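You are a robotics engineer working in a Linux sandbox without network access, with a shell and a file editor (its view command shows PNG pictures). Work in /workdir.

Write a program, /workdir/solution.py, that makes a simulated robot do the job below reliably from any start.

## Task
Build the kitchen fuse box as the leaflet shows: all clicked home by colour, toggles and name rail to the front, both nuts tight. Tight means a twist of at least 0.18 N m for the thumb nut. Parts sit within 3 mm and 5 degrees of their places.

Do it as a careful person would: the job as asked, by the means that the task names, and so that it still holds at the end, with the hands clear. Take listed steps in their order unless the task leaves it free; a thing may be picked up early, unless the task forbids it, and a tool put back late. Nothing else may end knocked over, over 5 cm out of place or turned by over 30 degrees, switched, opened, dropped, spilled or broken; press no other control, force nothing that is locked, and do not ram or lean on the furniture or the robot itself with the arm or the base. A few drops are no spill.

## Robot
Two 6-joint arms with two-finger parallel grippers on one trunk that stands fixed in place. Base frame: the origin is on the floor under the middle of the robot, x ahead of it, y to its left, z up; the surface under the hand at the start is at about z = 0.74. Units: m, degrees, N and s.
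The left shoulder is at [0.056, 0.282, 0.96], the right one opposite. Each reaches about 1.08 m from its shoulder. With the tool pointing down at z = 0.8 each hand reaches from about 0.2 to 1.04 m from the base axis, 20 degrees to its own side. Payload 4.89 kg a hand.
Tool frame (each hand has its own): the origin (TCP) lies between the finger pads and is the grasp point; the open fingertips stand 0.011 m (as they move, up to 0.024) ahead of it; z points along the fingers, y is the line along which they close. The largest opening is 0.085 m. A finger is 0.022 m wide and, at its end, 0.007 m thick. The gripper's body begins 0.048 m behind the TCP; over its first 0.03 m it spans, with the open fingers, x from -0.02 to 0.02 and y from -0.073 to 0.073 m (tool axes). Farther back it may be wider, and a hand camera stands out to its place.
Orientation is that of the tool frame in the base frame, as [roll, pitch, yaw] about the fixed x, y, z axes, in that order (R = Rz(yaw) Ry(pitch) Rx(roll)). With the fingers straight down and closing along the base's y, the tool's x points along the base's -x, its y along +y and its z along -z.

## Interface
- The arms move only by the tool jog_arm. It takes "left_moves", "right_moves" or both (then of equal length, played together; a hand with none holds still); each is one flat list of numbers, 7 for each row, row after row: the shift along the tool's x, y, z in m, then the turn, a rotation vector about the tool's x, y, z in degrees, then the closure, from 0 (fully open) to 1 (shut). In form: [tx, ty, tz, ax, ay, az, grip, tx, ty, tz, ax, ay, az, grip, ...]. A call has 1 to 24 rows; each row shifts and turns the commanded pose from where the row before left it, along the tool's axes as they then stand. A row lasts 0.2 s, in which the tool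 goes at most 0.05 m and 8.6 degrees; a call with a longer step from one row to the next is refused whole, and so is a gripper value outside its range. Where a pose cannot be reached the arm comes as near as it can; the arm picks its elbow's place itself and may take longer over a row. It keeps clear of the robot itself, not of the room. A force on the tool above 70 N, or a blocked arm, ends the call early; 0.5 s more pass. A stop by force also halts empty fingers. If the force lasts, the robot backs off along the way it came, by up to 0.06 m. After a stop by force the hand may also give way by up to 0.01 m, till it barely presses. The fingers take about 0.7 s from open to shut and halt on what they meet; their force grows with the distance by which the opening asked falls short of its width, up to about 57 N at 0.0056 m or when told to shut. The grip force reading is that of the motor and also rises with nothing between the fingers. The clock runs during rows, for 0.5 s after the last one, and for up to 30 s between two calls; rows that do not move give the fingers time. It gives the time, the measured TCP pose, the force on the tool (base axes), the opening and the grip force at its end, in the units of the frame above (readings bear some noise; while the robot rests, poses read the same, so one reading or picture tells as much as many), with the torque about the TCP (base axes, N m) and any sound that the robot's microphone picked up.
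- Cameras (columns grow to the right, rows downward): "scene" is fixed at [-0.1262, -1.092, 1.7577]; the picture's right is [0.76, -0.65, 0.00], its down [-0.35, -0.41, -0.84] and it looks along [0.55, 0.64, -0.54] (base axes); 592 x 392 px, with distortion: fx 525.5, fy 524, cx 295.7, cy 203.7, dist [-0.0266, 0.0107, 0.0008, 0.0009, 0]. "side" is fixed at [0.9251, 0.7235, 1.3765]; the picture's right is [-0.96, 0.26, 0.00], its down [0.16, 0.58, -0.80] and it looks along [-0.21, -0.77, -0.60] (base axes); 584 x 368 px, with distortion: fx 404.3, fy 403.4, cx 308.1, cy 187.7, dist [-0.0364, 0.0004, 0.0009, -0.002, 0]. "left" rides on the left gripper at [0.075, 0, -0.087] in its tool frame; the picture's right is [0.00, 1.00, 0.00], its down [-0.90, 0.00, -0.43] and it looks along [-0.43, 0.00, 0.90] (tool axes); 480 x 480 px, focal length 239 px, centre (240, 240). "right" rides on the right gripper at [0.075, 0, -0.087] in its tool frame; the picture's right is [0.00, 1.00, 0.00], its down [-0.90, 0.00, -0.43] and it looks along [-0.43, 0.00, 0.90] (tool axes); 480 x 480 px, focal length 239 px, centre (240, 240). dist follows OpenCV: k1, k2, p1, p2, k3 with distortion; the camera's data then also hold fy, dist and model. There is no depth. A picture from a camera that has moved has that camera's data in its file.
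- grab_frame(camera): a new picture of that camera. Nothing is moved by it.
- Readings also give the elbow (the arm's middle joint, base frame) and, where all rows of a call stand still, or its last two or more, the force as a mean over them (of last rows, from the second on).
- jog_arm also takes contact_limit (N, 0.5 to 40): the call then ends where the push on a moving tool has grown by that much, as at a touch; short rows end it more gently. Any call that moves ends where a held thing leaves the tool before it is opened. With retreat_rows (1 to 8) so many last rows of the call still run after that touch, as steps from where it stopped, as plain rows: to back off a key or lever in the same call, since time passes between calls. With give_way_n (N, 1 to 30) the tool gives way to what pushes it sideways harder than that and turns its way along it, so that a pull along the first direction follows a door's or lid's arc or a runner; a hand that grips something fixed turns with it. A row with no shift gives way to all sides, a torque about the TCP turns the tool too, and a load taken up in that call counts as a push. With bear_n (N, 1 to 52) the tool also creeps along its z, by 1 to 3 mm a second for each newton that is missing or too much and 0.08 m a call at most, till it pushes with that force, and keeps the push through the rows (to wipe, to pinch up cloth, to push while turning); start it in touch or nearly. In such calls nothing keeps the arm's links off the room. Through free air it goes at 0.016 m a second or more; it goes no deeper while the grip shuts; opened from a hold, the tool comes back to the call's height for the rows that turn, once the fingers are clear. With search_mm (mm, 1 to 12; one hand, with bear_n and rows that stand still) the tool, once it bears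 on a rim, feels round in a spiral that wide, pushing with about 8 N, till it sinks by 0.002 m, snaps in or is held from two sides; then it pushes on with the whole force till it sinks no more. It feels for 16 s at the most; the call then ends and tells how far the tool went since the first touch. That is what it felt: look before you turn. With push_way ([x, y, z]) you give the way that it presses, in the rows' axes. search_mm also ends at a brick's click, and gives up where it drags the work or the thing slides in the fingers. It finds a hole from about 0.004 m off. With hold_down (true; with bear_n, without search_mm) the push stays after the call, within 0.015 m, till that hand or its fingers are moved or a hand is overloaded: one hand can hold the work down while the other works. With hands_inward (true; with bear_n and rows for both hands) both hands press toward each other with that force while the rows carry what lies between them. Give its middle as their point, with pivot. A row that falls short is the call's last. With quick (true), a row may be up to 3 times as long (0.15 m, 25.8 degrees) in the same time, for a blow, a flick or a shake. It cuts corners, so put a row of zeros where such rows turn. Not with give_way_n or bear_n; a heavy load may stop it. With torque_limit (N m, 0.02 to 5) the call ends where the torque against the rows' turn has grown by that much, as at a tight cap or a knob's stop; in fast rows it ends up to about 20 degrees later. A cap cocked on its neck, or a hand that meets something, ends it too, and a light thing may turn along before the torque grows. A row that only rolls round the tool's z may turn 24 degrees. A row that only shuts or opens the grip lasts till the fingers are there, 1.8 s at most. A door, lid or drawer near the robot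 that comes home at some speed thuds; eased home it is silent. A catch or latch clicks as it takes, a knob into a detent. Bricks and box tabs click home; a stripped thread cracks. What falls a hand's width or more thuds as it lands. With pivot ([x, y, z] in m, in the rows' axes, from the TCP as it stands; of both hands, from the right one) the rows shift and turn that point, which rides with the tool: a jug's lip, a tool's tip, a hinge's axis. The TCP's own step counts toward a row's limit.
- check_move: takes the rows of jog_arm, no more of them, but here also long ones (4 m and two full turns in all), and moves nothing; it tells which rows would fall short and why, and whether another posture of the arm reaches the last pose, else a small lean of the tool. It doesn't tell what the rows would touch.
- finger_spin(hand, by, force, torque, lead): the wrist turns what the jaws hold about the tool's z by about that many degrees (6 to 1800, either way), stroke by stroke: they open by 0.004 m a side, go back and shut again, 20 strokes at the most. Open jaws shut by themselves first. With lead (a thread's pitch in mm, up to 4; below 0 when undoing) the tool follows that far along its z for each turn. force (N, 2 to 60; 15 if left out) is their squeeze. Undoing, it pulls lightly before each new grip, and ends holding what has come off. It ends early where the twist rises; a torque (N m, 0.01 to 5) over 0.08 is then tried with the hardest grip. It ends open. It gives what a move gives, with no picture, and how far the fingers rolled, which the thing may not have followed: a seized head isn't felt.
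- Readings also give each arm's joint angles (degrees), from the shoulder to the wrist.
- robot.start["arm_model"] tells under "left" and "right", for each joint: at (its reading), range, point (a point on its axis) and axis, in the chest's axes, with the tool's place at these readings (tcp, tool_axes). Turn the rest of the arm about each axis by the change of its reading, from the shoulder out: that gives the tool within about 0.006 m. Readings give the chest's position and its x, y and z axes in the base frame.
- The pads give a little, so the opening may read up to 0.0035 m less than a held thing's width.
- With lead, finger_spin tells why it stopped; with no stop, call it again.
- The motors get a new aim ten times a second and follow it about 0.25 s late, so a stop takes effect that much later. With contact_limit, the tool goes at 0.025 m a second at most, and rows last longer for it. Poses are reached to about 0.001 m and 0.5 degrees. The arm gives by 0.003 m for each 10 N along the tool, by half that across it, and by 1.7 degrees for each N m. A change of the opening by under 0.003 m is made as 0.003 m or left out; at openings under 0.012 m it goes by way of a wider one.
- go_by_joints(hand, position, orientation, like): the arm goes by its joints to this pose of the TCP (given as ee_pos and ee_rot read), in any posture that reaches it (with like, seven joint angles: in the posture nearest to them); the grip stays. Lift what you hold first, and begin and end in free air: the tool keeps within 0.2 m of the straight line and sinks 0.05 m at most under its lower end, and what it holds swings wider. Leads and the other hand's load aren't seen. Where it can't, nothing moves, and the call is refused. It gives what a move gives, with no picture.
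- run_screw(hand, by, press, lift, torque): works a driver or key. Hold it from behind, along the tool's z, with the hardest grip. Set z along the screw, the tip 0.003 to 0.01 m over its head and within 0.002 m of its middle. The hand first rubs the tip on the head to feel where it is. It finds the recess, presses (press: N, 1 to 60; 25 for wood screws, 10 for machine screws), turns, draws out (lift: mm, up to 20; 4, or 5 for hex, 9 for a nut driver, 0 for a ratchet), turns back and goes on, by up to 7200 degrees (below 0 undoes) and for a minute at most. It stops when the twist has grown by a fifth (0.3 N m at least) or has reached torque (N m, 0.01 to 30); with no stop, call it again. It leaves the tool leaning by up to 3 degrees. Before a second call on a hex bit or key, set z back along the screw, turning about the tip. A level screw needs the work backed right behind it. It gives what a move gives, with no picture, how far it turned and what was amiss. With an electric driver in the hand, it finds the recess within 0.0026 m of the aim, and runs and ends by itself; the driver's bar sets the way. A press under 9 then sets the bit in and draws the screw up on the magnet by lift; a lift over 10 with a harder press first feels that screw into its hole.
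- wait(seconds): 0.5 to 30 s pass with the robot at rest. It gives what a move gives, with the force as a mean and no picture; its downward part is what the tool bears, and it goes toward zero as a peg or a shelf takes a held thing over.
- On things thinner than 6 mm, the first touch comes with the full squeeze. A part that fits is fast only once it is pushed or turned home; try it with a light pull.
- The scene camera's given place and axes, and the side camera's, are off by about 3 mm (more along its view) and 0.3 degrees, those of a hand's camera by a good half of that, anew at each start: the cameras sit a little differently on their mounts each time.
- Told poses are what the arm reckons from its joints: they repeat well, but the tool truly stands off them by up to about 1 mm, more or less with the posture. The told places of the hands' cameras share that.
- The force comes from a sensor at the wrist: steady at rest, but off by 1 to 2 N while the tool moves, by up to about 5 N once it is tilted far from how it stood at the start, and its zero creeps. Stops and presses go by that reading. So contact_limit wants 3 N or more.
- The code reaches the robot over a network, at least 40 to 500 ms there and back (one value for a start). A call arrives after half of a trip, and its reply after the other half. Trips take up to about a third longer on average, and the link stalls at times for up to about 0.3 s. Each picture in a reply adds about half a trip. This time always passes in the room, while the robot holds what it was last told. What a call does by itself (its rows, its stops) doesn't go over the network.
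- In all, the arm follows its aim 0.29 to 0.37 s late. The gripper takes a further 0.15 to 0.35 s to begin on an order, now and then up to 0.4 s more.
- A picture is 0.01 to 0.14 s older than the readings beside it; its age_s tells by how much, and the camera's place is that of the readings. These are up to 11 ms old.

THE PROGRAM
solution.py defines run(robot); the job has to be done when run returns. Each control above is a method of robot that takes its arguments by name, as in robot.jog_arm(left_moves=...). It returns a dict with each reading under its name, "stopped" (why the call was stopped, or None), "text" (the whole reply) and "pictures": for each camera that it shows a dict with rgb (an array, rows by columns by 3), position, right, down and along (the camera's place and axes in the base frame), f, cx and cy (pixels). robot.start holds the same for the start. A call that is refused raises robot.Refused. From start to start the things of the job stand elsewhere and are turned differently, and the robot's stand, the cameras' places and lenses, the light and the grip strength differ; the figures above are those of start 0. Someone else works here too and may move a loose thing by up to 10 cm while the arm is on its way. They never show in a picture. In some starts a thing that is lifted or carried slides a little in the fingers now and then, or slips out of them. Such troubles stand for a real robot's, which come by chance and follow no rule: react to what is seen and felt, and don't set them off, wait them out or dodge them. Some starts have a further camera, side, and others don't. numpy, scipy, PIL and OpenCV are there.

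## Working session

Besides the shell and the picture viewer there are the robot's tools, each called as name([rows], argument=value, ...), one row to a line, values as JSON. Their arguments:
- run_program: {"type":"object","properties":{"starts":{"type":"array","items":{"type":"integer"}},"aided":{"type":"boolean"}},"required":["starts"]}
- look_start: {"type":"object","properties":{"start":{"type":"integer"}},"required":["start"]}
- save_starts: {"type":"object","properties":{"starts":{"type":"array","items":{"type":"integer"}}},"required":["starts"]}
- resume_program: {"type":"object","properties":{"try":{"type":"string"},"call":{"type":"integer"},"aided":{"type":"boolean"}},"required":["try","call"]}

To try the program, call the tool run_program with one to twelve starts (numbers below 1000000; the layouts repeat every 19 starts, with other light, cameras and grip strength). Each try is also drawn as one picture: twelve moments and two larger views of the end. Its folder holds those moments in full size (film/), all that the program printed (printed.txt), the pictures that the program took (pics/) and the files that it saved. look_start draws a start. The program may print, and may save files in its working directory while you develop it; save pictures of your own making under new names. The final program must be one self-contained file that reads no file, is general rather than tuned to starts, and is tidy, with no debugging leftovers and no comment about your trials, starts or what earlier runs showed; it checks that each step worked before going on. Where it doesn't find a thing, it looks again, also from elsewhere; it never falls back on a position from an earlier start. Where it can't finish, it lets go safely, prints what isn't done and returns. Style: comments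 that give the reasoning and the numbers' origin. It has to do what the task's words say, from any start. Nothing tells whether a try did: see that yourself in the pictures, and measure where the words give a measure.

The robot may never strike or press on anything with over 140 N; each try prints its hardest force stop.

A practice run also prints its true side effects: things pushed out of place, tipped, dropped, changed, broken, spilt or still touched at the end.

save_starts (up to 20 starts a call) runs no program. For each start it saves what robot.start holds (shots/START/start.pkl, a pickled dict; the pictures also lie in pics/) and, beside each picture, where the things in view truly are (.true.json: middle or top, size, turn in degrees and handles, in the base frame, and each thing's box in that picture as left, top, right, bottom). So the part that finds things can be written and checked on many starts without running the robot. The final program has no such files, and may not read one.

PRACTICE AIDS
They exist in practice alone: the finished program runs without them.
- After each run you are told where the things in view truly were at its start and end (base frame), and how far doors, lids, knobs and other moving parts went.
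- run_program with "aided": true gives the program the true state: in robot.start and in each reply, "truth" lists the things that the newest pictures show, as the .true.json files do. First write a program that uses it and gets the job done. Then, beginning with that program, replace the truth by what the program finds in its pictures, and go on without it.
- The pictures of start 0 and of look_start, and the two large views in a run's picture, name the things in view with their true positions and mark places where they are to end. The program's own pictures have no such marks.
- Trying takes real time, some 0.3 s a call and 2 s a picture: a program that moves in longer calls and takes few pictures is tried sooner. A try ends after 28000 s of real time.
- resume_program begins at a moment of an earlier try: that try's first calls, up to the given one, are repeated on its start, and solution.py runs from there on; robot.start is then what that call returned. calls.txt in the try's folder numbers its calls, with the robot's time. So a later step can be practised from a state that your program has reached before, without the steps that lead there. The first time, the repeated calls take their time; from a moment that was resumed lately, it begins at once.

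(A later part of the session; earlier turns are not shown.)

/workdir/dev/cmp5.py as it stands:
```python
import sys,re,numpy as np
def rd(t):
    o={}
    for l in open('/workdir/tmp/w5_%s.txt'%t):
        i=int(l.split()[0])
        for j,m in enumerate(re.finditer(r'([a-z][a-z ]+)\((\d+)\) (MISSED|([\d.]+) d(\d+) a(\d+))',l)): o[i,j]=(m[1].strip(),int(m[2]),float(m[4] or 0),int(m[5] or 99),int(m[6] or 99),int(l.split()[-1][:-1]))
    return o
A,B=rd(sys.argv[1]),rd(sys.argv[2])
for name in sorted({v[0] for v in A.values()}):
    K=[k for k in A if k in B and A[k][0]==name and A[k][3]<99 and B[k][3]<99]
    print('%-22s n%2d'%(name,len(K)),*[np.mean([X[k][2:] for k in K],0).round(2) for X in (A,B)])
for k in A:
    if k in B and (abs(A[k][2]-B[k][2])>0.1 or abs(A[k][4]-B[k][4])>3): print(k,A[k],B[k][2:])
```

```bash
cd /workdir; cat src/d_motion.py; cat src/b_parts.py
```

```text
# ---------------------------------------------------------------------------------------------------- moving

ROW_LENGTH, ROW_TURN = 47.0, 8.3  # a little under what a row allows


class Trouble(Exception):
    """Something went otherwise than planned; it calls for a new look and another try."""


class Changed(Trouble):
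    """Things are not as they were seen; the plan itself was not at fault."""


class GiveUp(Exception):
    """The job cannot be finished."""


def between(a, b, step):
    """The poses for rows of at most that length on the straight way from a to b, b included."""
    vector = turn_of(b[:3, :3] @ a[:3, :3].T)
    count = int(max(apart(a, b)[0] / step, np.linalg.norm(vector) / ROW_TURN)) + 1
    shares = np.arange(1, count + 1) / count
    return [pose(a[:3, 3] + s * (b[:3, 3] - a[:3, 3]), turn(s * vector) @ a[:3, :3]) for s in shares]


def by_joints(side, start, goal, length, angle):
    """Postures on the way on which all joints turn evenly, at most that far apart; goal included, start not."""
    first, last = joints_for(side, start), joints_for(side, goal)
    distance, turning = apart(start, goal)
    count = int(max(distance / length, turning / angle, np.abs(last - first).max() / angle / 1.5)) + 1
    while True:
        postures = [posture(side, first + (last - first) * s) for s in np.arange(count + 1) / count]
        steps = np.array([apart(a[0], b[0]) for a, b in zip(postures, postures[1:])]).max(0) / (length, angle)
        if steps.max() <= 1:
            return postures[1:]
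        count = int(count * steps.max()) + 1


def raised(side, tool, points, level):
    """The tool lifted till all its points are above a level, and drawn in if the arm is too short up there."""
    tool = shifted(tool, max(0, level - apply(tool, points)[:, 2].min()) * Z)
    for _ in range(12):
        if in_range(joints_for(side, tool), 0.5):
            return tool
        tool = shifted(tool, 15 * unit((SHOULDER * mirror(side) - tool[:3, 3]) * (1, 1, 0)))
    return None


def room_at(obstacles, tool, balls, points, enough=25.0):
    """The free room round the hand's points and the arm's links; the links, being less well known, need 5 more."""
    return min(obstacles.clearance(apply(tool, points), enough=enough),
               obstacles.clearance(balls[:, :3], balls[:, 3] + 5, enough))


def route(side, start, goal, points, obstacles):
    """The lowest direct way from one pose to another that keeps clear of things, as a pose for each row.

    Fast rows cut corners, so 16 mm of room are asked for, except close to an end that has less itself.
    """
    ends = [(end, room_at(obstacles, *posture(side, joints_for(side, end)), points)) for end in (start, goal)]
    best, best_lack = None, np.inf
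    for height in (-100, 70, 125, 190, 290):
        stops = [start] + [raised(side, end, points, MAT + height) for end in (start, goal)] + [goal]
        if any(stop is None for stop in stops):
            continue
        legs, lack = [(a, b) for a, b in zip(stops, stops[1:]) if max(apart(a, b)) > 0.01], 0
        for tool, balls in itertools.chain.from_iterable(by_joints(side, a, b, 22, 8) for a, b in legs):
            wanted = min(16, *(room - 1 + 0.12 * apart(end, tool)[0] for end, room in ends))
            lack = max(lack, wanted - room_at(obstacles, tool, balls, points))
            if lack >= best_lack:
                break
        if lack < best_lack:
            best, best_lack = legs, lack
        if lack <= 0:
            break
    if best_lack > 8:
        raise Trouble("there is no free way for the %s hand" % side)
    path = []
    for a, b in best:  # a still row at each corner lets the arm catch up
        path += [tool for tool, _ in by_joints(side, a, b, ROW_LENGTH, ROW_TURN)] + [b]
    return path or [goal]


class Chart:
    """The table from above, for carrying a part the way on which a fall would do least harm: low over bare ground,
    away from the edges, and from standing breakers, which topple one another. Places are those of the part's centre,
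    on a grid of 10 mm in the box's frame.
    """

    SIDES, BELOW = 13, 20  # the room that is kept; a part may slide down by 10 mm unnoticed
    RIM = 50  # the heights are charted every 5 mm, and this many steps farther out for the hand
    LOW, SIZE = np.array([-410, -390]), np.array([83, 62])

    def __init__(self, side, site, obstacles, skittles, points, centre):
        self.side, self.site, self.points, self.centre = side, site, points - centre, centre
        fine = self.LOW + 5 * (np.indices(2 * (self.SIZE + self.RIM)).transpose(1, 2, 0) - self.RIM)
        self.tops = obstacles.tops(fine @ site[:2, :2].T + site[:2, 3], self.SIDES) + self.BELOW - self.SIDES
        self.cells = self.LOW + 10 * np.indices(self.SIZE).transpose(1, 2, 0)
        x, y = self.cells.transpose(2, 0, 1)
        edge = np.minimum(410 - np.abs(x), np.minimum(y + 390, 240 - y))
        skittle = np.min([np.hypot(x - a, y - b) for a, b in [(1e4, 0), *skittles]], 0)
        self.danger = np.maximum(0, 6 - edge / 15) + np.clip(8 - skittle / 15, 0, 3)

    def tools(self, places, heights, rotation):
        tools = np.tile(pose(-rotation @ self.centre, rotation), (*np.shape(heights), 1, 1))
        tools[..., :2, 3] += places @ self.site[:2, :2].T + self.site[:2, 3]
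        tools[..., 2, 3] += heights
        return tools

    def layer(self, rotations):
        """For the hand in all of some orientations: the least height at each cell, and the risk of being there."""
        points = np.vstack([self.points @ (self.site[:3, :3].T @ rotation).T for rotation in rotations])
        points = points[np.argsort(points[:, 2])]
        steps = np.round(points[:, :2] / 5).clip(-self.RIM, self.RIM).astype(int) + self.RIM
        steps, lowest = np.unique(steps, axis=0, return_index=True)
        heights = np.full(self.SIZE, MAT + TABLE + self.BELOW - points[0, 2])
        for (i, j), z in zip(steps, points[lowest, 2]):
            np.maximum(heights, self.tops[i:i + 2 * self.SIZE[0]:2, j:j + 2 * self.SIZE[1]:2] - z, out=heights)
        risks = 1 + np.maximum(0, heights + points[0, 2] - MAT - self.BELOW) / 15 + self.danger
        for rotation in rotations:
            risks[~reachable(self.side, self.tools(self.cells, heights, rotation), 0.6)] = 1e4
        return heights, risks

    def along(self, grid, places):
        return grid[tuple(np.round((places - self.LOW) / 10).clip(0, self.SIZE - 1).astype(int).T)]

    def spread(self, tool):
        """All ways from a pose in its own orientation: the sum of the risk to each cell, and the way to a cell."""
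        heights, risks = self.layer([tool[:3, :3]])
        first, index = apply(inverse(self.site) @ tool, self.centre)[:2], np.arange(risks.size).reshape(risks.shape)
        pairs = [(index[1:], index[:-1], 10), (index[:, 1:], index[:, :-1], 10),
                 (index[1:, 1:], index[:-1, :-1], 14), (index[1:, :-1], index[:-1, 1:], 14)]
        a, b, length = np.hstack([(a.ravel(), b.ravel(), np.full(a.size, length)) for a, b, length in pairs])
        graph = sparse.csr_matrix((length * (risks.flat[a] + risks.flat[b]) / 2, (a, b)), shape=(risks.size,) * 2)
        sums, parents = dijkstra(graph, False, self.along(index, first), True)

        def straight(a, b):
            return self.along(risks, np.linspace(a, b, 150)).mean() * np.linalg.norm(b - a)

        def way_to(cell, last_height):
            chain = [cell]
            while parents[chain[0]] >= 0:
                chain.insert(0, parents[chain[0]])
            places, corners = np.vstack([first, self.cells.reshape(-1, 2)[chain]]), [0]
            spent = np.r_[0, sums[chain]]
            while corners[-1] < len(chain):  # the longest straight stretch that is about as safe
                i = corners[-1]
                corners.append(next(j for j in range(len(chain), i, -1) if j == i + 1
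                                    or straight(places[i], places[j]) < 1.02 * (spent[j] - spent[i]) + 8))
            legs = [np.linspace(a, b, int(np.linalg.norm(b - a) / 27) + 2)
                    for a, b in zip(places[corners], places[corners[1:]])]
            rows = np.vstack(legs)  # each corner comes twice, which makes a still row
            needs = np.array([self.along(heights, np.linspace(a, b, 6)).max() for a, b in zip(rows, rows[1:])])
            needs = np.maximum(np.r_[apply(tool, self.centre)[2], needs], np.r_[needs, last_height])
            covered = np.r_[0, np.cumsum(np.linalg.norm(np.diff(rows, axis=0), axis=1))]
            return list(self.tools(rows, (needs - 1.3 * np.abs(covered - covered[:, None])).max(1), tool[:3, :3]))

        return sums, way_to

    def way(self, start, goal):
        """The poses from one pose to another, with the turn between them made where it is safest."""
        rotations = [start[:3, :3]] + [tool[:3, :3] for tool, _ in by_joints(self.side, start, goal, 1e4, ROW_TURN - 1)]
        heights, risks = self.layer(rotations)
        (before, way_there), (after, way_back) = self.spread(start), self.spread(goal)
        cell = (before + after + 27 * len(rotations) * risks.ravel()).argmin()
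        there, back = way_there(cell, heights.flat[cell]), way_back(cell, heights.flat[cell])
        ends = [apply(way[-1], self.centre)[2] for way in (there, back)]
        turning = [self.tools(self.cells.reshape(-1, 2)[cell], z, rotation)
                   for z, rotation in zip(np.linspace(*ends, len(rotations)), rotations)]
        stops = [start] + there + turning + back[::-1] + [goal, goal]
        return [tool for a, b in zip(stops, stops[1:]) for tool in between(a, b, ROW_LENGTH)]


class Arm:
    """One arm and its latest readings. Moves start from the measured pose, so that errors do not add up."""

    def __init__(self, robot, side):
        self.robot, self.side = robot, side
        self.closure = 0.0  # as last ordered
        self.mount = CAMERA  # the camera's true place in the tool's frame
        self.load, self.hold, self.width = None, None, 0  # the part it holds, that one's pose in the tool, its width
        self.heard = ""
        self.read(robot.start)

    def read(self, reply):
        rotation = Rotation.from_euler("xyz", reply[self.side + "_ee_rot"], degrees=True).as_matrix()
        self.locate(pose(np.multiply(reply[self.side + "_ee_pos"], 1000), rotation))
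        self.force = np.array(reply.get(self.side + "_mean force", reply[self.side + "_contact_force"]), float)
        self.torque = np.array(reply[self.side + "_moment"], float)  #D
        self.opening, self.time = 1000 * reply[self.side + "_opening"], reply["t"]
        self.heard += "".join(line for line in reply["text"].splitlines() if line.startswith("heard"))

    def locate(self, tool):
        self.tool = tool
        if self.load is not None:
            self.load.frame = tool @ self.hold

    def clicked(self):
        return "snap" in self.heard or "click" in self.heard

    def points(self):
        """Points all over the hand and its load, in the tool's frame."""
        points = hand_points(round(self.opening))
        return points if self.load is None else np.vstack([points, apply(self.hold, self.load.kind.bulk.edge_points)])

    def send(self, rows, **options):
        """Plays rows of shift, turn and closure. Returns why they ended early, or None."""
        rows = np.array(rows, float) / (1000, 1000, 1000, 1, 1, 1, 1)
        for i in range(0, len(rows), 24):
            reply = self.robot.jog_arm(**{self.side + "_moves": rows[i:i + 24].ravel().tolist()}, **options)
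            self.read(reply)
            if self.load is not None and self.opening < self.width - 4:
                name, self.load = self.load.kind.name, None
                raise Changed("the %s has left the fingers" % name)
            if "out of reach" in reply["text"]:
                log('   REACH', [l for l in reply["text"].splitlines() if "reach" in l], joints_for(self.side, self.tool))  #D
                raise Trouble("the %s hand has fallen short" % self.side)
            if "blocked" in (reply["stopped"] or ""):
                raise Trouble("the %s arm has met something" % self.side)
            if reply["stopped"]:
                return reply["stopped"]
        return None

    def follow(self, path, **options):
        """Goes through poses that lie a row apart at most."""
        steps = [inverse(a) @ b for a, b in zip([self.tool] + path, path)]
        return self.send([[*step[:3, 3], *turn_of(step), self.closure] for step in steps], **options)

    def line(self, goal, step=ROW_LENGTH, **options):
        return self.follow(between(self.tool, goal, step), **options)

    def shift(self, by, step=6, **options):
        """Moves the commanded pose, which under load runs ahead of the measured one."""
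        count = int(np.linalg.norm(by) / step) + 1
        return self.send([[*(self.tool[:3, :3].T @ by / count), 0, 0, 0, self.closure]] * count, **options)

    def rest(self, **options):
        """Stands still for two rows, which gives the force as a mean."""
        return self.send([[0, 0, 0, 0, 0, 0, self.closure]] * 2, **options)

    def set_opening(self, opening):
        self.closure = float(np.clip(1 - opening / OPEN, 0, 1))
        self.send([[0, 0, 0, 0, 0, 0, self.closure]])

    def travel(self, goal, obstacles, opening=None, site=None, skittles=()):
        """Goes to a pose through free air; empty fingers take up their new opening on the way."""
        points, path = self.points(), None
        if self.load is not None:
            chart = Chart(self.side, site, obstacles, skittles, points, apply(self.hold, self.load.kind.centre))
            path = chart.way(self.tool, goal)
            links = (posture(self.side, joints)[1] for joints in joints_for(self.side, np.array(path)))
            if (not reachable(self.side, np.array(path), 0.2).all()
                    or any(obstacles.clearance(balls[:, :3], balls[:, 3]) < 6 for balls in links)):
                path = None
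            log('   carry', path and (len(path), round(max(apply(t @ self.hold, self.load.kind.bulk.corners)[:, 2].min() for t in path) - MAT)))  #D
        elif opening is not None:
            points, self.closure = np.vstack([points, hand_points(round(opening))]), 1 - opening / OPEN
        stopped = self.follow(path or route(self.side, self.tool, goal, points, obstacles))
        if stopped:
            raise Trouble("the %s hand was stopped on its way: %s" % (self.side, stopped))


def leaning(leans, headings, rolls):
    """Tool orientations: fingers down, rolled, then leant toward each heading."""
    return np.array([turn(lean * (turn(heading * Z) @ X)) @ turn(roll * Z) @ DOWN
                     for lean in leans for heading in (headings if lean else [0]) for roll in rolls])


VIEWS = leaning((0, 12, 24, 36, 48), range(0, 360, 45), range(0, 360, 30))


def effort(arm, joints):
    """How much the arm has to move to get to these joint angles, in degrees of the slowest joint."""
    return np.abs(joints - joints_for(arm.side, arm.tool)).max(-1)


def view_of(arm, obstacles, target, distance, way=-Z):
    """A pose, with its cost, in which the camera sees a point clear of the fingers and about along a way.

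    What the hand leaves free of the picture is wider than high, so its width should lie along the board.
    """
    tools = np.tile(np.eye(4), (len(VIEWS), 1, 1))
    tools[:, :3, :3] = VIEWS
    sights = VIEWS @ turn(-9 * Y) @ Z  # toward the middle of what the hand leaves free
    tools[:, :3, 3] = target - distance * sights - VIEWS @ CAMERA[:3, 3]
    joints = joints_for(arm.side, tools)
    costs = 6 * np.degrees(np.arccos(np.clip(sights @ way, -1, 1))) + 260 * np.abs(VIEWS[:, 0, 1]) + effort(arm, joints)
    costs[~reachable(arm.side, tools, 2)] = np.inf
    for i in np.argsort(costs)[:60]:
        if costs[i] < np.inf and room_at(obstacles, *posture(arm.side, joints[i]), hand_points(round(OPEN))) > 20:
            return costs[i], tools[i]
    return np.inf, None


# ---------------------------------------------------------------------------------------------------- the kit
# All sizes were measured by fitting these solids to close pictures taken from many sides. The box's frame has its
# origin on the mat under the middle of the base, x along the rail (to the right, seen from the front), y to the
# back and z up. Each part's frame has the same axes when the part is home, and its origin under the part's middle.

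# What the cameras show for each material in middling light, on a face that looks up.
COLOURS = dict(white=(198, 200, 202), plate=(180, 184, 187), wall=(186, 188, 188), cover=(195, 196, 192),
               wood=(142, 127, 104), steel=(148, 154, 160), dark=(94, 98, 104), black=(50, 51, 53), mat=(64, 92, 76),
               table=(150, 160, 155), blue=(60, 103, 178), green=(64, 126, 72), yellow=(218, 179, 49),
               red=(164, 67, 64), grey=(119, 124, 132), orange=(205, 116, 56), brass=(135, 115, 62), screw=(66, 64, 64),
               copper=(172, 78, 36), sheen=(70, 70, 74), hole=(30, 32, 32))
ROW = ["yellow", "blue", "blue", "grey", "grey", "red"]  # the breakers after the leakage switch, as on the leaflet
PITCH = 18  # of the breakers on the rail
PLATE = 25.5  # the top of the base's plate, on which bars, breakers and cover sit
TABLE = -10.7  # the table's top
MAT = 740 - TABLE  # the top of the wiring board in the robot's frame, from the table's height as the task gives it
STUD_X, STUD_TOP, COVER_TOP = 100, 98.5, PLATE + 61


def base_solids():
    solids = [box((-130, 130), (-90, 90), (0, 17), "wood"), box((-117.6, 117.6), (-77.6, 77.6), (17, PLATE), "plate"),
              box((-73, 73), (-17.5, 17.5), (PLATE, 32.2), "steel")]
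    print_depth = (PLATE - 1, PLATE + 0.1)
    for side, colour in ((-1, "blue"), (1, "green")):
        solids += [box((side * 73, side * 79.7), (-21.8, 21.8), (PLATE, 45.3), "dark"),
                   cylinder(side * STUD_X, 0, 8, (PLATE, 83), "plate", 12),
                   cylinder(side * STUD_X, 0, 3, (83, STUD_TOP), "steel", 8),
                   box((side * 30, side * 60), (55, 63), print_depth, colour)]
        # A bar's holder: two U-shaped walls, 3 thick and 6 high.
        solids += [box(np.add(xs, side * 45), (48.5, 69.5), (PLATE, 31.4), "wall") for xs in both((35.5, 38.5))]
        solids += [box(np.add(xs, side * 45), np.add(ys, 59), (PLATE, 31.4), "wall")
                   for xs in both((12.2, 35.5)) for ys in both((7.5, 10.5))]
    solids.append(box((-71.7, -36.7), (-71.4, -60.6), print_depth, "white"))
    for i, colour in enumerate(ROW):
        solids.append(box(np.add((-35.7, -18.7), i * PITCH), (-71.4, -60.6), print_depth, colour))
    return solids


def device_solids(half, colour):
    """A breaker or the leakage switch: two feet, a body with the busbar's slot in front, a nose, toggle and screws."""
    xs, nose = (-half, half), half - 0.5
    solids = [box((1 - half, half - 1), ys, (0, 6.5), "white") for ys in both((18.1, 41.1))]
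    solids += [box(xs, ys, (32, 43.8), "white") for ys in ((-41.1, -34.8), (-31.3, -22.5), (22.5, 41.1))]
    solids += [cylinder(x, 32, 3.2, (43, 44), "black", 8) for x in ((0,) if half < 10 else (-9, 9))]
    return solids + [box(xs, (-41.1, 41.1), (6.5, 32), "white"), box((-nose, nose), (-22.5, 22.5), (32, 65.8), colour),
                     box((3 - nose, nose - 3), (-15.5, -8.5), (65.8, 72), "black")]


def cover_solids():
    """A lid with a window, two square holes and the name rail, on four walls."""
    lid = (58, 61)
    solids = [box((-118, 118), ys, lid, "cover") for ys in both((23.7, 78))]
    solids += [box(xs, ys, lid, "cover") for xs in both((73, 118)) for ys in both((4.2, 23.7))]
    solids += [box(xs, (-4.2, 4.2), lid, "cover") for xs in both((73, 95.7)) + both((104.1, 118))]
    solids += [box(xs, (-78, 78), (0, lid[0]), "cover") for xs in both((115.5, 118))]
    solids += [box((-115.5, 115.5), ys, (0, lid[0]), "cover") for ys in both((75.5, 78))]
    return solids + [box((-73, 73), (-51.8, -36), (61, 72.8), "dark"),
                     box((-71, 71), (-49.5, -38.3), (72, 72.9), "white")]


class Kind:
    """A kind of part.

    shape: its looks. plain: the same without details too small to show their colour. bulk: its outer form, for
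    collisions. centre: its centre of mass, roughly. zones: where it can be pinched, as (axis of the pinch, low corner,
    high corner); it is put home by the first. twins: the turns that leave it looking and working the same. entry: the
    way into its place, as offsets from there. caught: from this height over its place on, its sides are guided.
    tilt: the most by which a fall may leave it tilted.
    """

    def __init__(self, name, solids, bulk, centre, zones, twins=(), entry=(), caught=0, tilt=180):
        self.name, self.solids, self.centre, self.zones = name, solids, np.array(centre, float), zones
        self.entry, self.caught, self.tilt = np.array(entry, float), caught, tilt
        self.shape = Shape(solids)
        self.plain = Shape([solid for solid in solids if solid[1] != "screw"])
        self.bulk = Shape(bulk or solids, spacing=7)
        self.twins = [np.eye(4)] + [turned(np.eye(4), vector, self.shape.middle) for vector in twins]
        self.round = name == "thumb nut"
        self.rests, self.topples = self.find_rests(), []

    def standing(self, down):
        """The pose in which one of its directions points down, its centre is over the origin and its foot at z = 0."""
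        axis = np.cross(down, -Z)
        angle = np.degrees(np.arctan2(np.linalg.norm(axis), -down[2]))
        frame = pose(rotation=turn(180 * Y if down[2] > 0.999999 else unit(axis) * angle))
        return shifted(frame, (*-apply(frame, self.centre)[:2], -apply(frame, self.bulk.corners)[:, 2].min()))

    def possible(self, down):
        return -down[2] > np.cos(np.radians(self.tilt)) - 1e-6

    def among(self, down, frames, angle):
        """Whether, its twins considered, a direction is that near to the one which points down in any of the poses."""
        least = np.cos(np.radians(angle))
        return any(-frame[2, :3] @ twin[:3, :3] @ down > least for twin in self.twins for frame in frames)

    def find_rests(self):
        """The poses in which it can lie on a level top: upright first, then the steadiest."""
        hull, rests = ConvexHull(self.bulk.corners), []
        for down in hull.equations[np.unique(hull.equations.round(4) + 0.0, axis=0, return_index=True)[1], :3]:
            rest, upright = self.standing(down), down[2] < -0.999999
            corners = apply(rest, self.bulk.corners)
            footing = -ConvexHull(corners[corners[:, 2] < 0.01, :2]).equations[:, 2].max()
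            tipping = np.degrees(np.arctan2(footing, apply(rest, self.centre)[2]))
            new = not self.among(down, [other for _, other in rests], 1)
            if (tipping > 9 or upright) and self.possible(down) and new:
                rests.append((1000 if upright else tipping, rest))
        return [rest for _, rest in sorted(rests, key=lambda item: -item[0])]

    def stances(self):
        """Its rests, then the ways in which it may lean: a golden spiral of directions, 14 degrees apart."""
        stances = list(self.rests)
        for i, z in enumerate(np.linspace(-0.995, 0.995, 210)):
            down = turn(137.5 * i * Z) @ (np.sqrt(1 - z * z), 0, z)
            if self.possible(down) and not self.among(down, stances, 9):
                stances.append(self.standing(down))
        return stances


def device(name, half, colour):
    xs = (-half, half)
    bulk = [box(xs, (-41, 41), (0, 44), "white"), box(xs, (-22.5, 22.5), (44, 66), colour),
            box((3.2 - half, half - 3.2), (-15.4, -8.6), (66, 72.5), "black")]
    zones = [(1, (-half, -22.5, 44), (half, 22.5, 66)), (0, (-half, -30, 8), (half, 41, 44)),
             (0, (-half, -22.5, 25), (half, 22.5, 66)), (2, (-half, 23, 0), (half, 41, 44)),
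             (2, (-half, -41, 0), (half, -23, 44))]
    # It comes from the front, over the rail's end stops and 4 mm off its left neighbour, and only then closes that gap.
    entry = [(4, -98, 25), (4, 0, 25), (0, 0, 23)]
    return Kind(name, device_solids(half, colour), bulk, (0, 0, 30), zones, entry=entry, caught=4.5)


def bar(name, colour):
    """A holder with rounded edges, which make it look a little smaller, under a brass strip with seven screws."""
    solids = [box((-34.7, 34.7), (-6.8, 6.8), (0.2, 17.8), colour),
              box((-31.9, 31.9), (-3.9, 3.9), (17.8, 22), "brass")]
    solids += [box((x - 2.1, x + 2.1), (-2.1, 2.1), (21.9, 22.1), "screw") for x in 8.6 * np.arange(-3, 4)]
    bulk = [box((-35, 35), (-7, 7), (0, 18), colour), box((-32, 32), (-4, 4), (18, 22), "brass")]
    zones = [(1, (-35, -7, 0), (35, 7, 18)), (0, (-35, -7, 0), (35, 7, 18)), (2, (-32, -4, 0), (32, 4, 22))]
    return Kind(name, solids, bulk, (0, 0, 10.5), zones, [180 * Z], entry=[(0, 0, 32), (0, 0, 13)], caught=4)


SWITCH = device("earth leakage switch", 17.5, "white")
BREAKERS = {colour: device(colour + " breaker", 8.5, colour) for colour in dict.fromkeys(ROW)}
BARS = NEUTRAL_BAR, EARTH_BAR = bar("neutral bar", "blue"), bar("earth bar", "green")
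# The busbar is a flange with a ridge on top, by which it is pushed home, and a tooth below for each breaker's width.
COMB = [box((-71.3, 71.3), (-13, 13), (8, 11.8), "orange"), box((-71.3, 71.3), (-13, -6.1), (11.8, 21), "orange")]
TEETH = [box((x - 2.5, x + 2.5), (8.2, 9.8), (0, 8), "copper") for x in PITCH * np.arange(-3.5, 4)]
BUSBAR = Kind("busbar", COMB + TEETH, COMB + [box((-65.5, 65.5), (8.1, 9.9), (0, 8), "copper")], (0, -2, 11),
              [(1, (-71, -13, 12), (71, -6, 21)), (1, (-71, -13, 8), (71, 13, 12)), (2, (-71, -13, 8), (71, -6, 21)),
               (1, (-65, 8.1, 0), (65, 9.9, 8)), (2, (-65, 2, 0), (65, 8, 11.8))],
              entry=[(0, -14, 30), (0, 0, 15)], caught=6)
BUSBAR.rests[0] = pose(12.5 * Z)  # upright, it hangs by its flange in a slotted rest
# No grasp turns it from its edge on to its teeth, or from its back on to its edge; it must be tilted past its balance.
BUSBAR.topples = [BUSBAR.standing(unit(down)) for down in ((0, -0.8, -0.6), (0, -0.9, 0.45))]
COVER = Kind("cover", cover_solids(), None, (0, -2, 42), [(1, (-73, -52, 61), (73, -36, 73))],
             entry=[(0, 0, 92), (0, 0, 23)], caught=6, tilt=50)
# A nut is turned by its upper half, so that the fingers pass over the breakers. Its flat faces catch the light.
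NUT = Kind("thumb nut", [cylinder(0, 0, 13.5, (0.05, 13.95), "black", 24), cylinder(0, 0, 13.49, (0, 14), "sheen", 24),
                         cylinder(0, 0, 3.2, (-0.1, 14.1), "hole", 8)], [cylinder(0, 0, 13.6, (0, 14), "black", 12)],
           (0, 0, 7), [(1, (-6, -13.5, 6.5), (6, 13.5, 14)), (1, (-6, -13.5, 0), (6, 13.5, 14))],
           [180 * turn(yaw * Z) @ Y for yaw in range(0, 180, 15)] + [yaw * Z for yaw in range(30, 360, 30)],
           entry=[(0, 0, 27), (0, 0, 18)], caught=8.5)
BASE = Kind("base", base_solids(), None, (0, 0, 15), [])

# The leaflet's steps in their order, each with the part's place in the box's frame.
STEPS = [(NEUTRAL_BAR, (-45, 59, PLATE)), (EARTH_BAR, (45, 59, PLATE)), (SWITCH, (-54, 0, PLATE)),
         *[(BREAKERS[colour], (-27 + i * PITCH, 0, PLATE)) for i, colour in enumerate(ROW)],
         (BUSBAR, (0, -42, PLATE + 36)), (COVER, (0, 0, PLATE)),
         (NUT, (-STUD_X, 0, COVER_TOP)), (NUT, (STUD_X, 0, COVER_TOP))]

# The workplace, in the box's frame: table, wiring board with the busbar's slotted rest, and the bench to the right.
FURNITURE = [box((-410, 410), (-390, 700), (-50, TABLE), "table"),
             box((-399.5, 399.5), (-140, 199.5), (TABLE, 0), "mat"),
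             box((-390, -240), (-83, -71.3), (0, 20.7), "wood"), box((-390, -240), (-68.7, -62), (0, 20.7), "wood")]
BENCH = [box((428, 1200), (-138, 700), (124, 160), "steel"), box((440, 1200), (-120, 700), (-700, 124), "wall"),
         box((520, 1200), (-100, 700), (160, 215), "wall")]
# The leaflet leans back by 30 degrees; this wedge holds all of the space behind the board where it may stand.
LEAFLET = [prism((-270, 270), [(214, TABLE), (372, 262), (560, 262), (560, TABLE)], "cover")]
WORKPLACE = Shape(FURNITURE + BENCH, spacing=40)
```

```bash
cd /workdir; cat dev/n1.py dev/lg.sh dev/wrap.py dev/ov.py dev/b.sh; python dev/n1.py '021_*' '016_*' '013_*'; ps aux | grep python | head; tail -3 tmp/w5_c13.txt
```

```text
import glob,re,sys,numpy as np
num=lambda s:[float(x) for x in re.findall(r'-?\d+\.?\d*',s)]
for f in sorted(sum([glob.glob('/workdir/runs/%s/log.txt'%p) for p in sys.argv[1:]],[])):
    L=open(f).read().split('STEP thumb nut')[1:]
    for blk in L:
        o=f.split('/')[3][9:]; lat=[]; n=0
        for l in blk.splitlines():
            w=l.split(None,3)
            if len(w)<4: continue
            k,v=w[2],w[3]
            if k=='held': o+=' h%.2f'%num(v)[0]
            if k=='contact': a=num(v); o+=' c%.1f'%a[2]
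            if k=='searched': a=num(v); o+=' S(%.1f,%.1f)'%(np.hypot(*a[:2]),a[2])
            if k=='press': a=num(v); o+=' F%.0f'%np.hypot(*a[1:3])
            if k=='stroke': a=num(v); lat.append('%.0f%s'%(np.hypot(*a[1:3]),'!'*(a[0]<300)))
            if k=='SPIN': lat.append('sp')
            if k=='TROUBLE':
                o+=' T:'+v[4:22]
                if 'tight' in v: break
        print(o,'|',' '.join(lat))
#!/bin/bash
# lg.sh run [from-t] [to-t] [grep -v pattern]
sed '/Traceback/,$d' /workdir/runs/$1/log.txt | awk -v a=${2:-0} -v b=${3:-9999} '$1>=a && $1<=b' | grep -Ev "${4:-XXXX}" | sed -E 's/ +/ /g; s/\[ /[/g; s/ \]/]/g; s/^ //; s/\.[0-9] c[0-9]+//; s/-0\.([] ])/0\1/g; s/([0-9])\.([] ])/\1\2/g; s/(\.[0-9])[0-9]([] ][^a-z0-9]|\])/\1\2/g; s/stopped in row//; s/; the commanded pose is now the measured one//' | cut -c1-170


# ---- dev logging
import time as _time, traceback as _tb
np.set_printoptions(precision=2, suppress=True, linewidth=200)
_LIMIT = 2200
_S = dict(t=0, calls=0, truth=None, pics=2, out=None)
def log(*a):
    if a[0] == 'TROUBLE': _S['tr'] = _S.get('tr', 0) + 1
    if _S['out'] is None: _S['out'] = open('log.txt', 'w')
    print('%6.1f c%d' % (_S['t'], _S['calls']), *[round(float(x), 2) if isinstance(x, (float, np.floating)) else x for x in a], file=_S['out'], flush=True)
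_NAMES = {'cover': 'fuse box cover', 'yellow breaker': 'hob breaker', 'blue breaker': 'appliance breaker', 'grey breaker': 'socket breaker', 'red breaker': 'light breaker', 'busbar': 'comb busbar'}
def note(job, picture):
    import pickle
    arm = job.arm; w = job.world
    st = dict(side=arm.side, mount=arm.mount, opening=arm.opening, site=w.site, box=w.box.frame, done=job.done, built=_S.get('built'), leaning=[bool(p.pictures) for p in w.parts], load=arm.load and arm.load.kind.name, hold=arm.hold,
              parts=[(p.kind.name, p.frame) for p in w.parts], truth=_S['truth'], t=_S['t'], pic=_S['pics'], tool=picture.tool)
    with open('notes.pkl', 'ab') as f: pickle.dump(st, f)
    msg = ''
    if arm.load is not None and _S['truth']:
        k = arm.load.kind; mid = apply(arm.load.frame, k.shape.middle)
        c = [t for t in _S['truth'] if t['name'] == _NAMES.get(k.name, k.name)]
        if c:
            t = min(c, key=lambda t: np.linalg.norm(np.array(t['centre']) * 1000 - mid))
            msg = ('true-est', arm.tool[:3, :3].T @ (np.array(t['centre']) * 1000 - mid), 'tilt', t['tilt'])
    log('  pic', _S['pics'], arm.side, *msg)
class _Limit(BaseException): pass
class _Spy:
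    def __init__(s, r): s.r = r; s.start = r.start; s.Refused = r.Refused
    def __getattr__(s, n):
        def f(**k):
            if _S['t'] > _LIMIT or _S.get('tr', 0) > 14: raise _Limit('dev limit')
            r = getattr(s.r, n)(**k); _S['calls'] += 1
            if 't' in r: _S['t'] = r['t']
            if n == 'finger_spin': log('  SPIN', k, r['text'][-420:].replace(chr(10), ' | '))
            if n == 'grab_frame': _S['truth'] = r.get('truth'); _S['pics'] += 1
            if r.get('stopped') and 'changed by as much' not in r['stopped']: log('  STOP', r['stopped'])
            if 'heard' in r.get('text', '') and 'snap' not in r['text']: log('  HEARD', [l for l in r['text'].splitlines() if 'heard' in l])
            return r
        return f
_run = run
def run(robot):
    try: _run(_Spy(robot))
    except _Limit: log('LIMIT'); print('dev limit')
    log('END cpu', _time.process_time())
# ov.py run pic[,pic..] kind : overlay of the believed pose on the pictures (note taken BEFORE the fit of that picture; 'n' uses next note)
from p1 import *
ALL={k.name:k for k in KIND.values()}
def notes(run):
    out=[]; f=open(f'/workdir/runs/{run}/notes.pkl','rb')
    while True:
        try: out.append(pickle.load(f))
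        except EOFError: return out
def pics(run):
    N=notes(run); S=shots(run); S=[s for s in S if not os.path.basename(s['file']).startswith('000')]
    return {n['pic']:(n,S[n['pic']-3]) for n in N[2:]}
def world_of(n):
    w=World(); w.site=n['site']; w.box.frame=n['box']
    for k,pl in (STEPS[:n['done']] if n.get('built') is None else [STEPS[i] for i in n['built']]):
        p=Part(k,None,1); w.parts.append(p); w.build_in(p,pose(pl))
    w.parts=[Part(ALL[k],f,1) for k,f in n['parts']]; return w
def zoom(pic,items,centre,half=70,z=4,raw=None):
    u=np.clip(np.round(pic.project(np.array([centre]))[0]).astype(int),half,480-half); o=u-half
    im=np.clip(255*(pic.rgb/255.).clip(0,2)**0.7,0,255).astype(np.uint8)[o[1]:o[1]+2*half,o[0]:o[0]+2*half]; im=cv2.resize(im,None,fx=z,fy=z,interpolation=cv2.INTER_CUBIC)
    for shape,frame,scene,col in items:
        ch,_=outline(pic,shape,frame,scene)
        for q in pic.project(apply(frame,shape.edge_points[ch])): cv2.circle(im,tuple(np.round((q-o+0.5)*z-0.5).astype(int).tolist()),1,col,-1)
    return im
def true_of(n,kind,near):
    c=[np.array(t['centre'])*1000 for t in n['truth'] or [] if KIND.get(t['name']) is kind]
    return min(c,key=lambda c:np.linalg.norm(c-near)) if c else None
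if __name__=='__main__':
    ims=[]
    for spec in sys.argv[1:]:
        run,k,name=spec.split(':'); n,s=pics(run)[int(k)]; w=world_of(n); pic=Picture(s,n['mount'],n['opening'])
        cand=[p for p in w.parts if p.kind.name.startswith(name)]; part=min(cand,key=lambda p:np.linalg.norm(p.frame[:3,3]-pic.tool[:3,3])); scene=w.scene(part)
        mid=apply(part.frame,part.kind.shape.middle); t=true_of(n,part.kind,mid)
        if n['load']: res=fit_held(pic,part.kind,part.frame,scene)
        else: res=fit_lying(pic,part.kind,part.frame,scene,7)
        tight=judged(pic,part.kind,fit(pic,part.kind.shape,part.frame,scene,(8,8,.7,.4,.4,8),7),scene)
        print(spec,'prior',t-mid,'res %.2f'%res[0],t-apply(res[2],part.kind.shape.middle),'tight %.2f'%tight[0],t-apply(tight[2],part.kind.shape.middle),np.array(data.LAST['judged'].last))
        ims.append(zoom(pic,[(part.kind.shape,tight[2],scene,(255,0,255))],mid))
    sheet(ims,3)
#!/bin/bash
# b.sh extra-files... : all of src + extras -> solution.py
cd /workdir; cat src/*.py "$@" > solution.py
190 h0.76 h0.75 c4.6 | 3 0 1 1 1 2 sp
190 h0.47 h0.46 c10.8 S(1.7,6.0) | 2 2 2 2 1 1 sp
191 h0.64 h0.67 c8.0 | 1 1 1 1 1 1 sp
191 T:thumb nut has left h0.31 h0.37 c10.9 S(0.9,-0.5) | 1 1 1 1 1 0 sp sp sp sp
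192 h0.50 h0.51 c5.2 | 3 3 2 3 4 1 sp
192 h0.57 h0.59 c5.9 | 4 3 1 3 1 2 sp
194 h0.53 h0.56 c11.0 S(1.4,5.9) | 4 3 3 3 4 3 sp
194 h0.58 h0.57 c6.4 | 2 3 3 3 0 4 sp
195 h0.54 h0.59 c5.2 | 2 1 1 1 2 2 sp
195 h0.42 h0.42 c5.8 | 1 0 0 1 1 1 sp
196 h0.49 h0.43 c5.6 | 1 1 1 5 1 2 sp
196 h0.47 h0.48 c5.7 | 1 1 1 1 1 1 sp
197 h0.70 h0.73 c9.7 | 3 5 2 4 2 2 sp
197 h0.47 h0.46 c9.2 | 3 2 4 1 3 3 sp
199 h0.54 h0.55 c9.7 | 3 3 4 1 3 2 sp
199 h0.71 h0.69 c10.4 | 1 4 1 1 1 3 sp
201 h0.67 h0.71 c9.9 | 3 3 3 2 3 3 sp
201 h0.68 h0.68 c10.3 | 4 4 4 2 4 3 sp
202 h0.74 h0.74 c5.8 | 1 4 0 3 0 1 sp
202 T:fingers have misse h0.41 h0.41 c10.7 S(1.4,5.9) | 1 1 0 0 1 1 sp
205 h0.75 h0.83 c9.8 | 3 3 3 4 1 1 sp
205 h0.51 h0.52 c10.8 S(1.1,6.5) | 1 5 1 1 0 1 sp
208 h0.37 h0.42 c6.6 | 3 2 1 1 0 1 sp
208 h0.74 h0.76 c5.7 | 0 1 1 1 1 1 sp
248 h0.68 h0.67 c9.9 S(1.7,5.2) F1 | 3 3 4 3 2 1 sp
248 h0.53 h0.52 c10.6 S(1.4,5.4) F0 | 3 3 2 1 1 1 sp
250 h0.53 h0.52 c9.6 S(1.3,5.0) F9 | 3! sp 4 4 2 3 sp
250 h0.62 h0.58 c5.3 F1 | 1 1 6 1 1 1 sp
252 h0.74 h0.76 c5.4 F0 | 1 2 3 1 2 2 sp
252 h0.44 h0.43 c5.2 F1 | 1 0 0 1 1 1 sp
254 h0.68 h0.73 c9.7 S(1.6,5.2) F1 | 2 1 1 1 2 1 sp
254 h0.58 h0.55 c9.8 S(1.8,5.1) F1 | 5 5 1 2 2 1 sp
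255 h0.64 h0.72 c9.1 S(0.8,5.6) F1 | 1 2 2 2 1 1 sp
255 h0.64 h0.65 c5.3 F1 | 4 1 1 1 1 1 sp
256 h0.54 h0.52 c9.8 S(0.9,5.2) F1 | 3 3 2 3 2 2 sp
256 h0.72 h0.73 c6.7 F2 | 1 1 3 0 4 2 sp
257 h0.68 h0.72 c5.1 F4 | 7 6 5 5 4 4 sp
257 h0.42 h0.48 c10.0 S(0.9,6.1) F1 | 3 1 1 1 2 1 sp
260 h0.52 h0.53 c5.6 F5 | 3 2 5 2 3 3 sp
260 h0.80 h0.80 c7.5 F1 | 1 1 1 1 1 0 sp
261 h0.48 h0.50 c5.6 F2 | 6 4 4 3 3 4 sp
261 h0.44 h0.43 c9.7 S(0.9,5.3) F0 | 4 3 0 0 1 2 sp
263 h0.51 h0.51 c7.3 F3 | 5 6 3 4 5 6 sp
263 h0.42 h0.40 c10.1 S(0.4,6.0) F1 | 4 1 4 1 1 1 sp
264 h0.70 h0.73 c9.4 S(0.9,4.9) F0 | 4 1 0 1 1 1 sp
264 h0.41 h0.43 c9.1 S(6.8,3.2) F15 | 2! sp 3 2 3 4 sp
265 h0.77 h0.82 c10.4 S(0.7,5.4) F1 | 3 1 1 3 1 1 sp
265 h0.55 h0.56 c10.9 S(6.8,4.9) F2 | 2 1 2 1 1 1 sp
321 h0.72 h0.73 c5.2 F1 | 4 4 3 4 4 4 sp
321 h0.74 h0.71 c5.5 F2 | 4 4 4 2 1 1 sp
322 h0.43 h0.43 c10.6 S(1.1,5.8) F1 | 2 3 4 1 4 1 sp
322 h0.73 h0.76 c5.9 F2 | 1 0 1 3 1 1 sp
323 h0.75 h0.74 c6.1 F2 | 3 3 4 3 3 3 sp
323 h0.45 h0.45 c8.7 S(0.7,5.5) F2 | 3 3 1 0 4 0 sp
324 h0.51 h0.52 c10.9 S(1.9,5.8) F1 | 1 1 1 0 1 1 sp
324 h0.59 h0.60 c10.3 S(1.5,5.6) F1 | 4 4 0 1 1 1 sp
325 h0.46 h0.50 c6.2 F1 | 1 1 1 2 1 2 sp
325 h0.57 h0.60 c6.2 F2 | 2 2 1 0 1 1 sp
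326 h0.45 h0.49 c8.9 S(0.7,6.0) F13 | 9 0 1 1 2 1 sp
326 h0.40 h0.41 c9.4 S(6.3,3.7) F17 T:nut does not get t | 13 5 6 3 3 3 sp sp sp
327 h0.55 h0.56 c9.7 S(0.8,6.0) F0 | 2 3 0 1 0 0 sp
327 h0.60 h0.55 c6.0 F2 | 1 1 1 0 1 1 sp
328 h0.74 h0.75 c10.5 S(1.5,5.5) F1 | 1 1 1 1 1 1 sp
328 h0.47 h0.47 c10.1 S(0.8,6.2) F5 | 1 3 1 1 1 1 sp
329 h0.51 h0.52 c6.4 F4 | 4 3 3 0 0 0 sp
329 h0.69 h0.66 c9.9 S(0.4,6.0) F15 T:nut does not get t | 2! sp 1! sp 1! sp
330 h0.68 h0.69 c8.2 F1 | 2 4 4 3 1 1 sp
330 h0.48 h0.48 c10.7 S(1.2,6.1) F0 | 2 4 5 1 2 3 sp
331 h0.73 h0.70 c10.5 S(1.4,5.5) F0 | 1 1 5 4 1 1 sp
331 h0.46 h0.45 c10.6 S(1.5,5.4) F0 | 3 5 3 1 3 0 sp
332 h0.53 h0.50 c11.9 S(2.0,5.9) F2 | 4 4 4 4 5 4 sp
332 h0.47 h0.46 c5.6 F1 | 1 1 2 2 2 2 sp
agent     9464  0.0  0.0   4320  2640 ?        S    16:22   0:00 grep python
101 319 88  busbar(90) 0.64 d1 a0;   19s
102 320 9  earth leakage switch(90) 0.81 d1 a0 L;   38s
103 320 53  thumb nut(90) MISSED   19s
```

```bash
cd /workdir; python dev/cmp5.py h75 c13; wc -l tmp/w5_c13.txt tmp/w5_h75.txt; grep -E "BAD|MISSED" tmp/w5_h75.txt
```

```text
blue breaker           n13 [ 0.72  1.15  0.   44.54] [ 0.72  1.15  0.   50.62]
busbar                 n16 [ 0.68  1.31  1.5  49.31] [ 0.68  1.31  1.5  55.94]
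cover                  n 7 [ 0.8   2.14  0.71 24.86] [ 0.8   2.14  0.71 22.14]
earth bar              n 9 [ 0.67  2.22 10.33 14.89] [ 0.67  2.22 10.33 21.33]
earth leakage switch   n17 [ 0.79  1.29  0.   19.47] [ 0.79  1.29  0.   24.18]
grey breaker           n 5 [ 0.75  0.8   0.   20.6 ] [ 0.75  0.8   0.   23.4 ]
neutral bar            n 8 [ 0.66  1.75  0.62 16.25] [ 0.66  1.75  0.62 22.75]
red breaker            n 6 [ 0.68  1.17  0.17 49.5 ] [ 0.67  1.17  0.17 67.5 ]
thumb nut              n15 [0.67 1.73 0.   9.87] [0.68 1.73 0.   9.  ]
yellow breaker         n 9 [ 0.71  1.11  0.22 48.89] [ 0.71  1.11  0.22 71.56]
(79, 0) ('blue breaker', 7, 0.64, 0, 0, 54) (0.0, 99, 99, 110)
  104 tmp/w5_c13.txt
  104 tmp/w5_h75.txt
  208 total
30 240 16  grey breaker(90) MISSED   30s
34 241 21  blue breaker(70) 0.60 d1 a0 L; grey breaker(90) MISSED red breaker(66) 0.55 d1 a1 L;   116s
46 246 30  earth bar(90) 0.87 d6 a90 BAD;   7s
89 316 67  busbar(132) 0.65 d3 a8 L BAD;   64s
103 320 53  thumb nut(90) MISSED   23s
```

```bash
cd /workdir; grep -n "STEP thumb" runs/021_start326/log.txt runs/021_start329/log.txt; awk '/STEP thumb nut/{n++} n>=2' runs/021_start329/log.txt | grep -v review | head -60 | sed -E 's/ +/ /g' | cut -c1-420
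```

```text
runs/021_start326/log.txt:269: 655.3 c327 STEP thumb nut
runs/021_start326/log.txt:300: 787.6 c362 STEP thumb nut
runs/021_start329/log.txt:251: 588.3 c298 STEP thumb nut
runs/021_start329/log.txt:280: 713.9 c332 STEP thumb nut
 713.9 c332 STEP thumb nut
 713.9 c332 plan thumb nut right seat (0, 0) cost 30 tests 6/528 room 6.0 6.0 zone 0 lean 0 0 w 27.0 43 37 tip [0. 0. 6.5]
 717.4 c334 pic 59 right
 722.3 c336 shut 26.7 [0.21 0.69 0.08]
 723.9 c337 carry (37, 119)
 733.1 c340 pic 60 right
 733.1 c340 box 0.68 0.54 [-1.3 2.13 -0.01] [-0.05 0.05 -0.07]
 733.1 c340 held 0.69 other 0.69 moved [ 0.03 -0.04 -0.11] [ 0.03 -0.04 -0.1 ] [ 0.06 -0.02 -0. ]
 736.9 c344 pic 61 right
 736.9 c344 box 0.73 0.53 [-1.24 1.94 0.12] [-0.03 0.06 -0.07]
 736.9 c344 held 0.66 other 0.66 moved [ 0.08 -0.02 -0.12] [ 0.24 -0.01 -0.39] [ 0.05 -0.01 0. ]
 742.1 c348 contact [-0.06 -0.47 9.94] [-1.16 -0.38 0.68]
 759.9 c349 searched [ 0.19 -0.31 6.04]
 760.8 c350 press 8 [14.54 -0.78 6.48] [-0.5 -0.2 -0.1] 
 761.8 c351 gap 5.94
 768.0 c354 regrip 26.4 [-2.4 -3.7 2. ] [-0.15 0.01 -0.11] -165.95
 769.4 c355 STOP stopped in row 4 (right hand): the torque grew by the amount asked; the commanded pose is now the measured one
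 769.4 c355 stroke 46.85 [ 1.2 1.7 -0.4] [-0.17 0. 0.01] 
 815.6 c356 SPIN {'hand': 'right', 'by': 540, 'force': 30, 'torque': 0.27, 'lead': 1} _ee_rot: [179.7, -0.6, 132.5] | right_contact_force: [0.2, 0.1, -0.5] | right_mean force: [0.59, 0.51, -0.57] | right_moment: [-0.05, 0.03, -0.01] | right_opening: 0.0853 | right_grip_force: 0.0 | right_joint angles: [12.3, 29.0, 0.0, 96.1, 125.2, 89.3, 59.8] | right_elbow: [0.2599, -0.369, 1.332] | chest position: [0.0001, 0.0001, 
 823.1 c359 regrip 26.7 [-1.3 -5.4 2. ] [-0.25 0.12 0.01] -165.91
 824.4 c360 STOP stopped in row 3 (right hand): the torque grew by the amount asked; the commanded pose is now the measured one
 824.4 c360 stroke 15.9 [-0.1 -0.8 -0.2] [-0.11 0.03 -0.01] 
 857.4 c361 SPIN {'hand': 'right', 'by': 540, 'force': 30, 'torque': 0.27, 'lead': 1} e_rot: [-179.7, -0.3, 163.9] | right_contact_force: [0.1, 0.0, -0.3] | right_mean force: [0.25, 0.02, -0.37] | right_moment: [-0.04, 0.03, -0.01] | right_opening: 0.0409 | right_grip_force: 0.0 | right_joint angles: [12.6, 29.3, 0.0, 94.8, 123.7, 90.2, 28.8] | right_elbow: [0.261, -0.3681, 1.3311] | chest position: [0.0001, 0.0001, 
 864.0 c364 regrip 26.7 [-1.2 -5.5 2.4] [-0.22 0.15 0.02] -166.42
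 865.2 c365 STOP stopped in row 3 (right hand): the torque grew by the amount asked; the commanded pose is now the measured one
 865.2 c365 stroke 24.64 [-0.9 -0.6 -0.1] [-0.02 -0.14 -0.02] 
 898.0 c366 SPIN {'hand': 'right', 'by': 540, 'force': 30, 'torque': 0.27, 'lead': 1} ght_ee_rot: [-179.4, 0.2, 154.6] | right_contact_force: [0.6, 0.4, -0.5] | right_mean force: [0.37, 0.14, -0.38] | right_moment: [-0.1, 0.1, -0.01] | right_opening: 0.0409 | right_grip_force: 0.0 | right_joint angles: [12.8, 29.4, 0.0, 94.7, 123.9, 90.5, 38.2] | right_elbow: [0.262, -0.3669, 1.33] | chest position: [0.0001, 0.0001, 
 898.0 c366 TROUBLE the nut does not get tight
 902.5 c370 pic 62 right
 904.6 c372 pic 63 right
 906.7 c374 pic 64 right
 909.0 c376 pic 65 right
 909.0 c376 inspect [99.64 0.57] 4
 909.0 c376 box 0.61 0.91 [ 1.91 -2.88 0.63] [ 0.04 -0.04 -2.05]
 909.0 c376 found thumb nut 0.74 [101.46 -6.94 95.92] up [-0. -0. 1.]
 909.0 c376 plan thumb nut right seat (0, 0) cost 34 tests 7/530 room 5.8 6.0 zone 0 lean 0 0 w 27.0 36 37 tip [-0. 0. 6.5]
 931.5 c378 pic 66 right
 937.6 c381 shut 26.7 [1.37 0.78 0.01]
 942.2 c385 TROUBLE the thumb nut cannot be lifted
 947.6 c389 pic 67 right
 949.7 c391 pic 68 right
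 951.8 c393 pic 69 right
 954.1 c395 pic 70 right
 954.1 c395 inspect [102.59 -7.42] 4
 954.1 c395 box 0.67 0.91 [ 1.93 -3.25 0.67] [ 0. 0.01 -2.21]
 954.1 c395 found thumb nut 0.76 [101.82 -7.88 95.68] up [0. 0. 1.]
 954.1 c395 plan thumb nut right seat (0, 0) cost 37 tests 4/530 room 6.0 6.0 zone 0 lean 0 0 w 27.0 43 37 tip [0. 0. 6.5]
 982.0 c397 pic 71 right
 987.3 c400 shut 26.7 [0.88 0.04 0.28]
 992.6 c404 TROUBLE the thumb nut cannot be lifted
 998.1 c408 pic 72 right
1000.2 c410 pic 73 right
1002.3 c412 pic 74 right
1004.6 c414 pic 75 right
1004.6 c414 inspect [100.67 -8.19] 4
1004.6 c414 box 0.69 0.91 [ 2.31 -3.46 0.81] [ 0.01 -0.02 -2.38]
1004.6 c414 found thumb nut 0.76 [102.02 -8.12 95.99] up [0. 0. 1.]
1004.6 c414 plan thumb nut right seat (0, 0) cost 36 tests 4/506 room 6.0 6.0 zone 0 lean 0 0 w 27.0 43 37 tip [0. 0. 6.5]
1034.3 c416 pic 76 right
1040.4 c419 shut 26.7 [ 1.66 0.69 -0.05]
```

```bash
cd /workdir; ls runs/021_start329 runs/021_start329/film | head -40; sed -n '345,368p' runs/021_start329/calls.txt | cut -c1-500
```

```text
runs/021_start329:
calls.txt
film
film.png
log.txt
notes.pkl
pics
printed.txt
solution.py

runs/021_start329/film:
00_0s.png
01_63s.png
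02_117s.png
03_172s.png
04_252s.png
05_351s.png
06_487s.png
07_672s.png
08_982s.png
09_1147s.png
10_1362s.png
11_1578s.png
345 738.7 s jog_arm
346 739.7 s jog_arm
347 740.8 s jog_arm
348 742.1 s jog_arm
349 759.9 s jog_arm
350 760.8 s jog_arm
351 761.8 s jog_arm
352 763.6 s jog_arm
353 764.5 s jog_arm
354 768.0 s jog_arm
355 769.4 s jog_arm
356 815.6 s finger_spin
357 817.4 s jog_arm
358 818.3 s jog_arm
359 823.1 s jog_arm
360 824.4 s jog_arm
361 857.4 s finger_spin
362 858.5 s jog_arm
363 859.5 s jog_arm
364 864.0 s jog_arm
365 865.2 s jog_arm
366 898.0 s finger_spin
367 899.6 s jog_arm
368 900.8 s jog_arm
```

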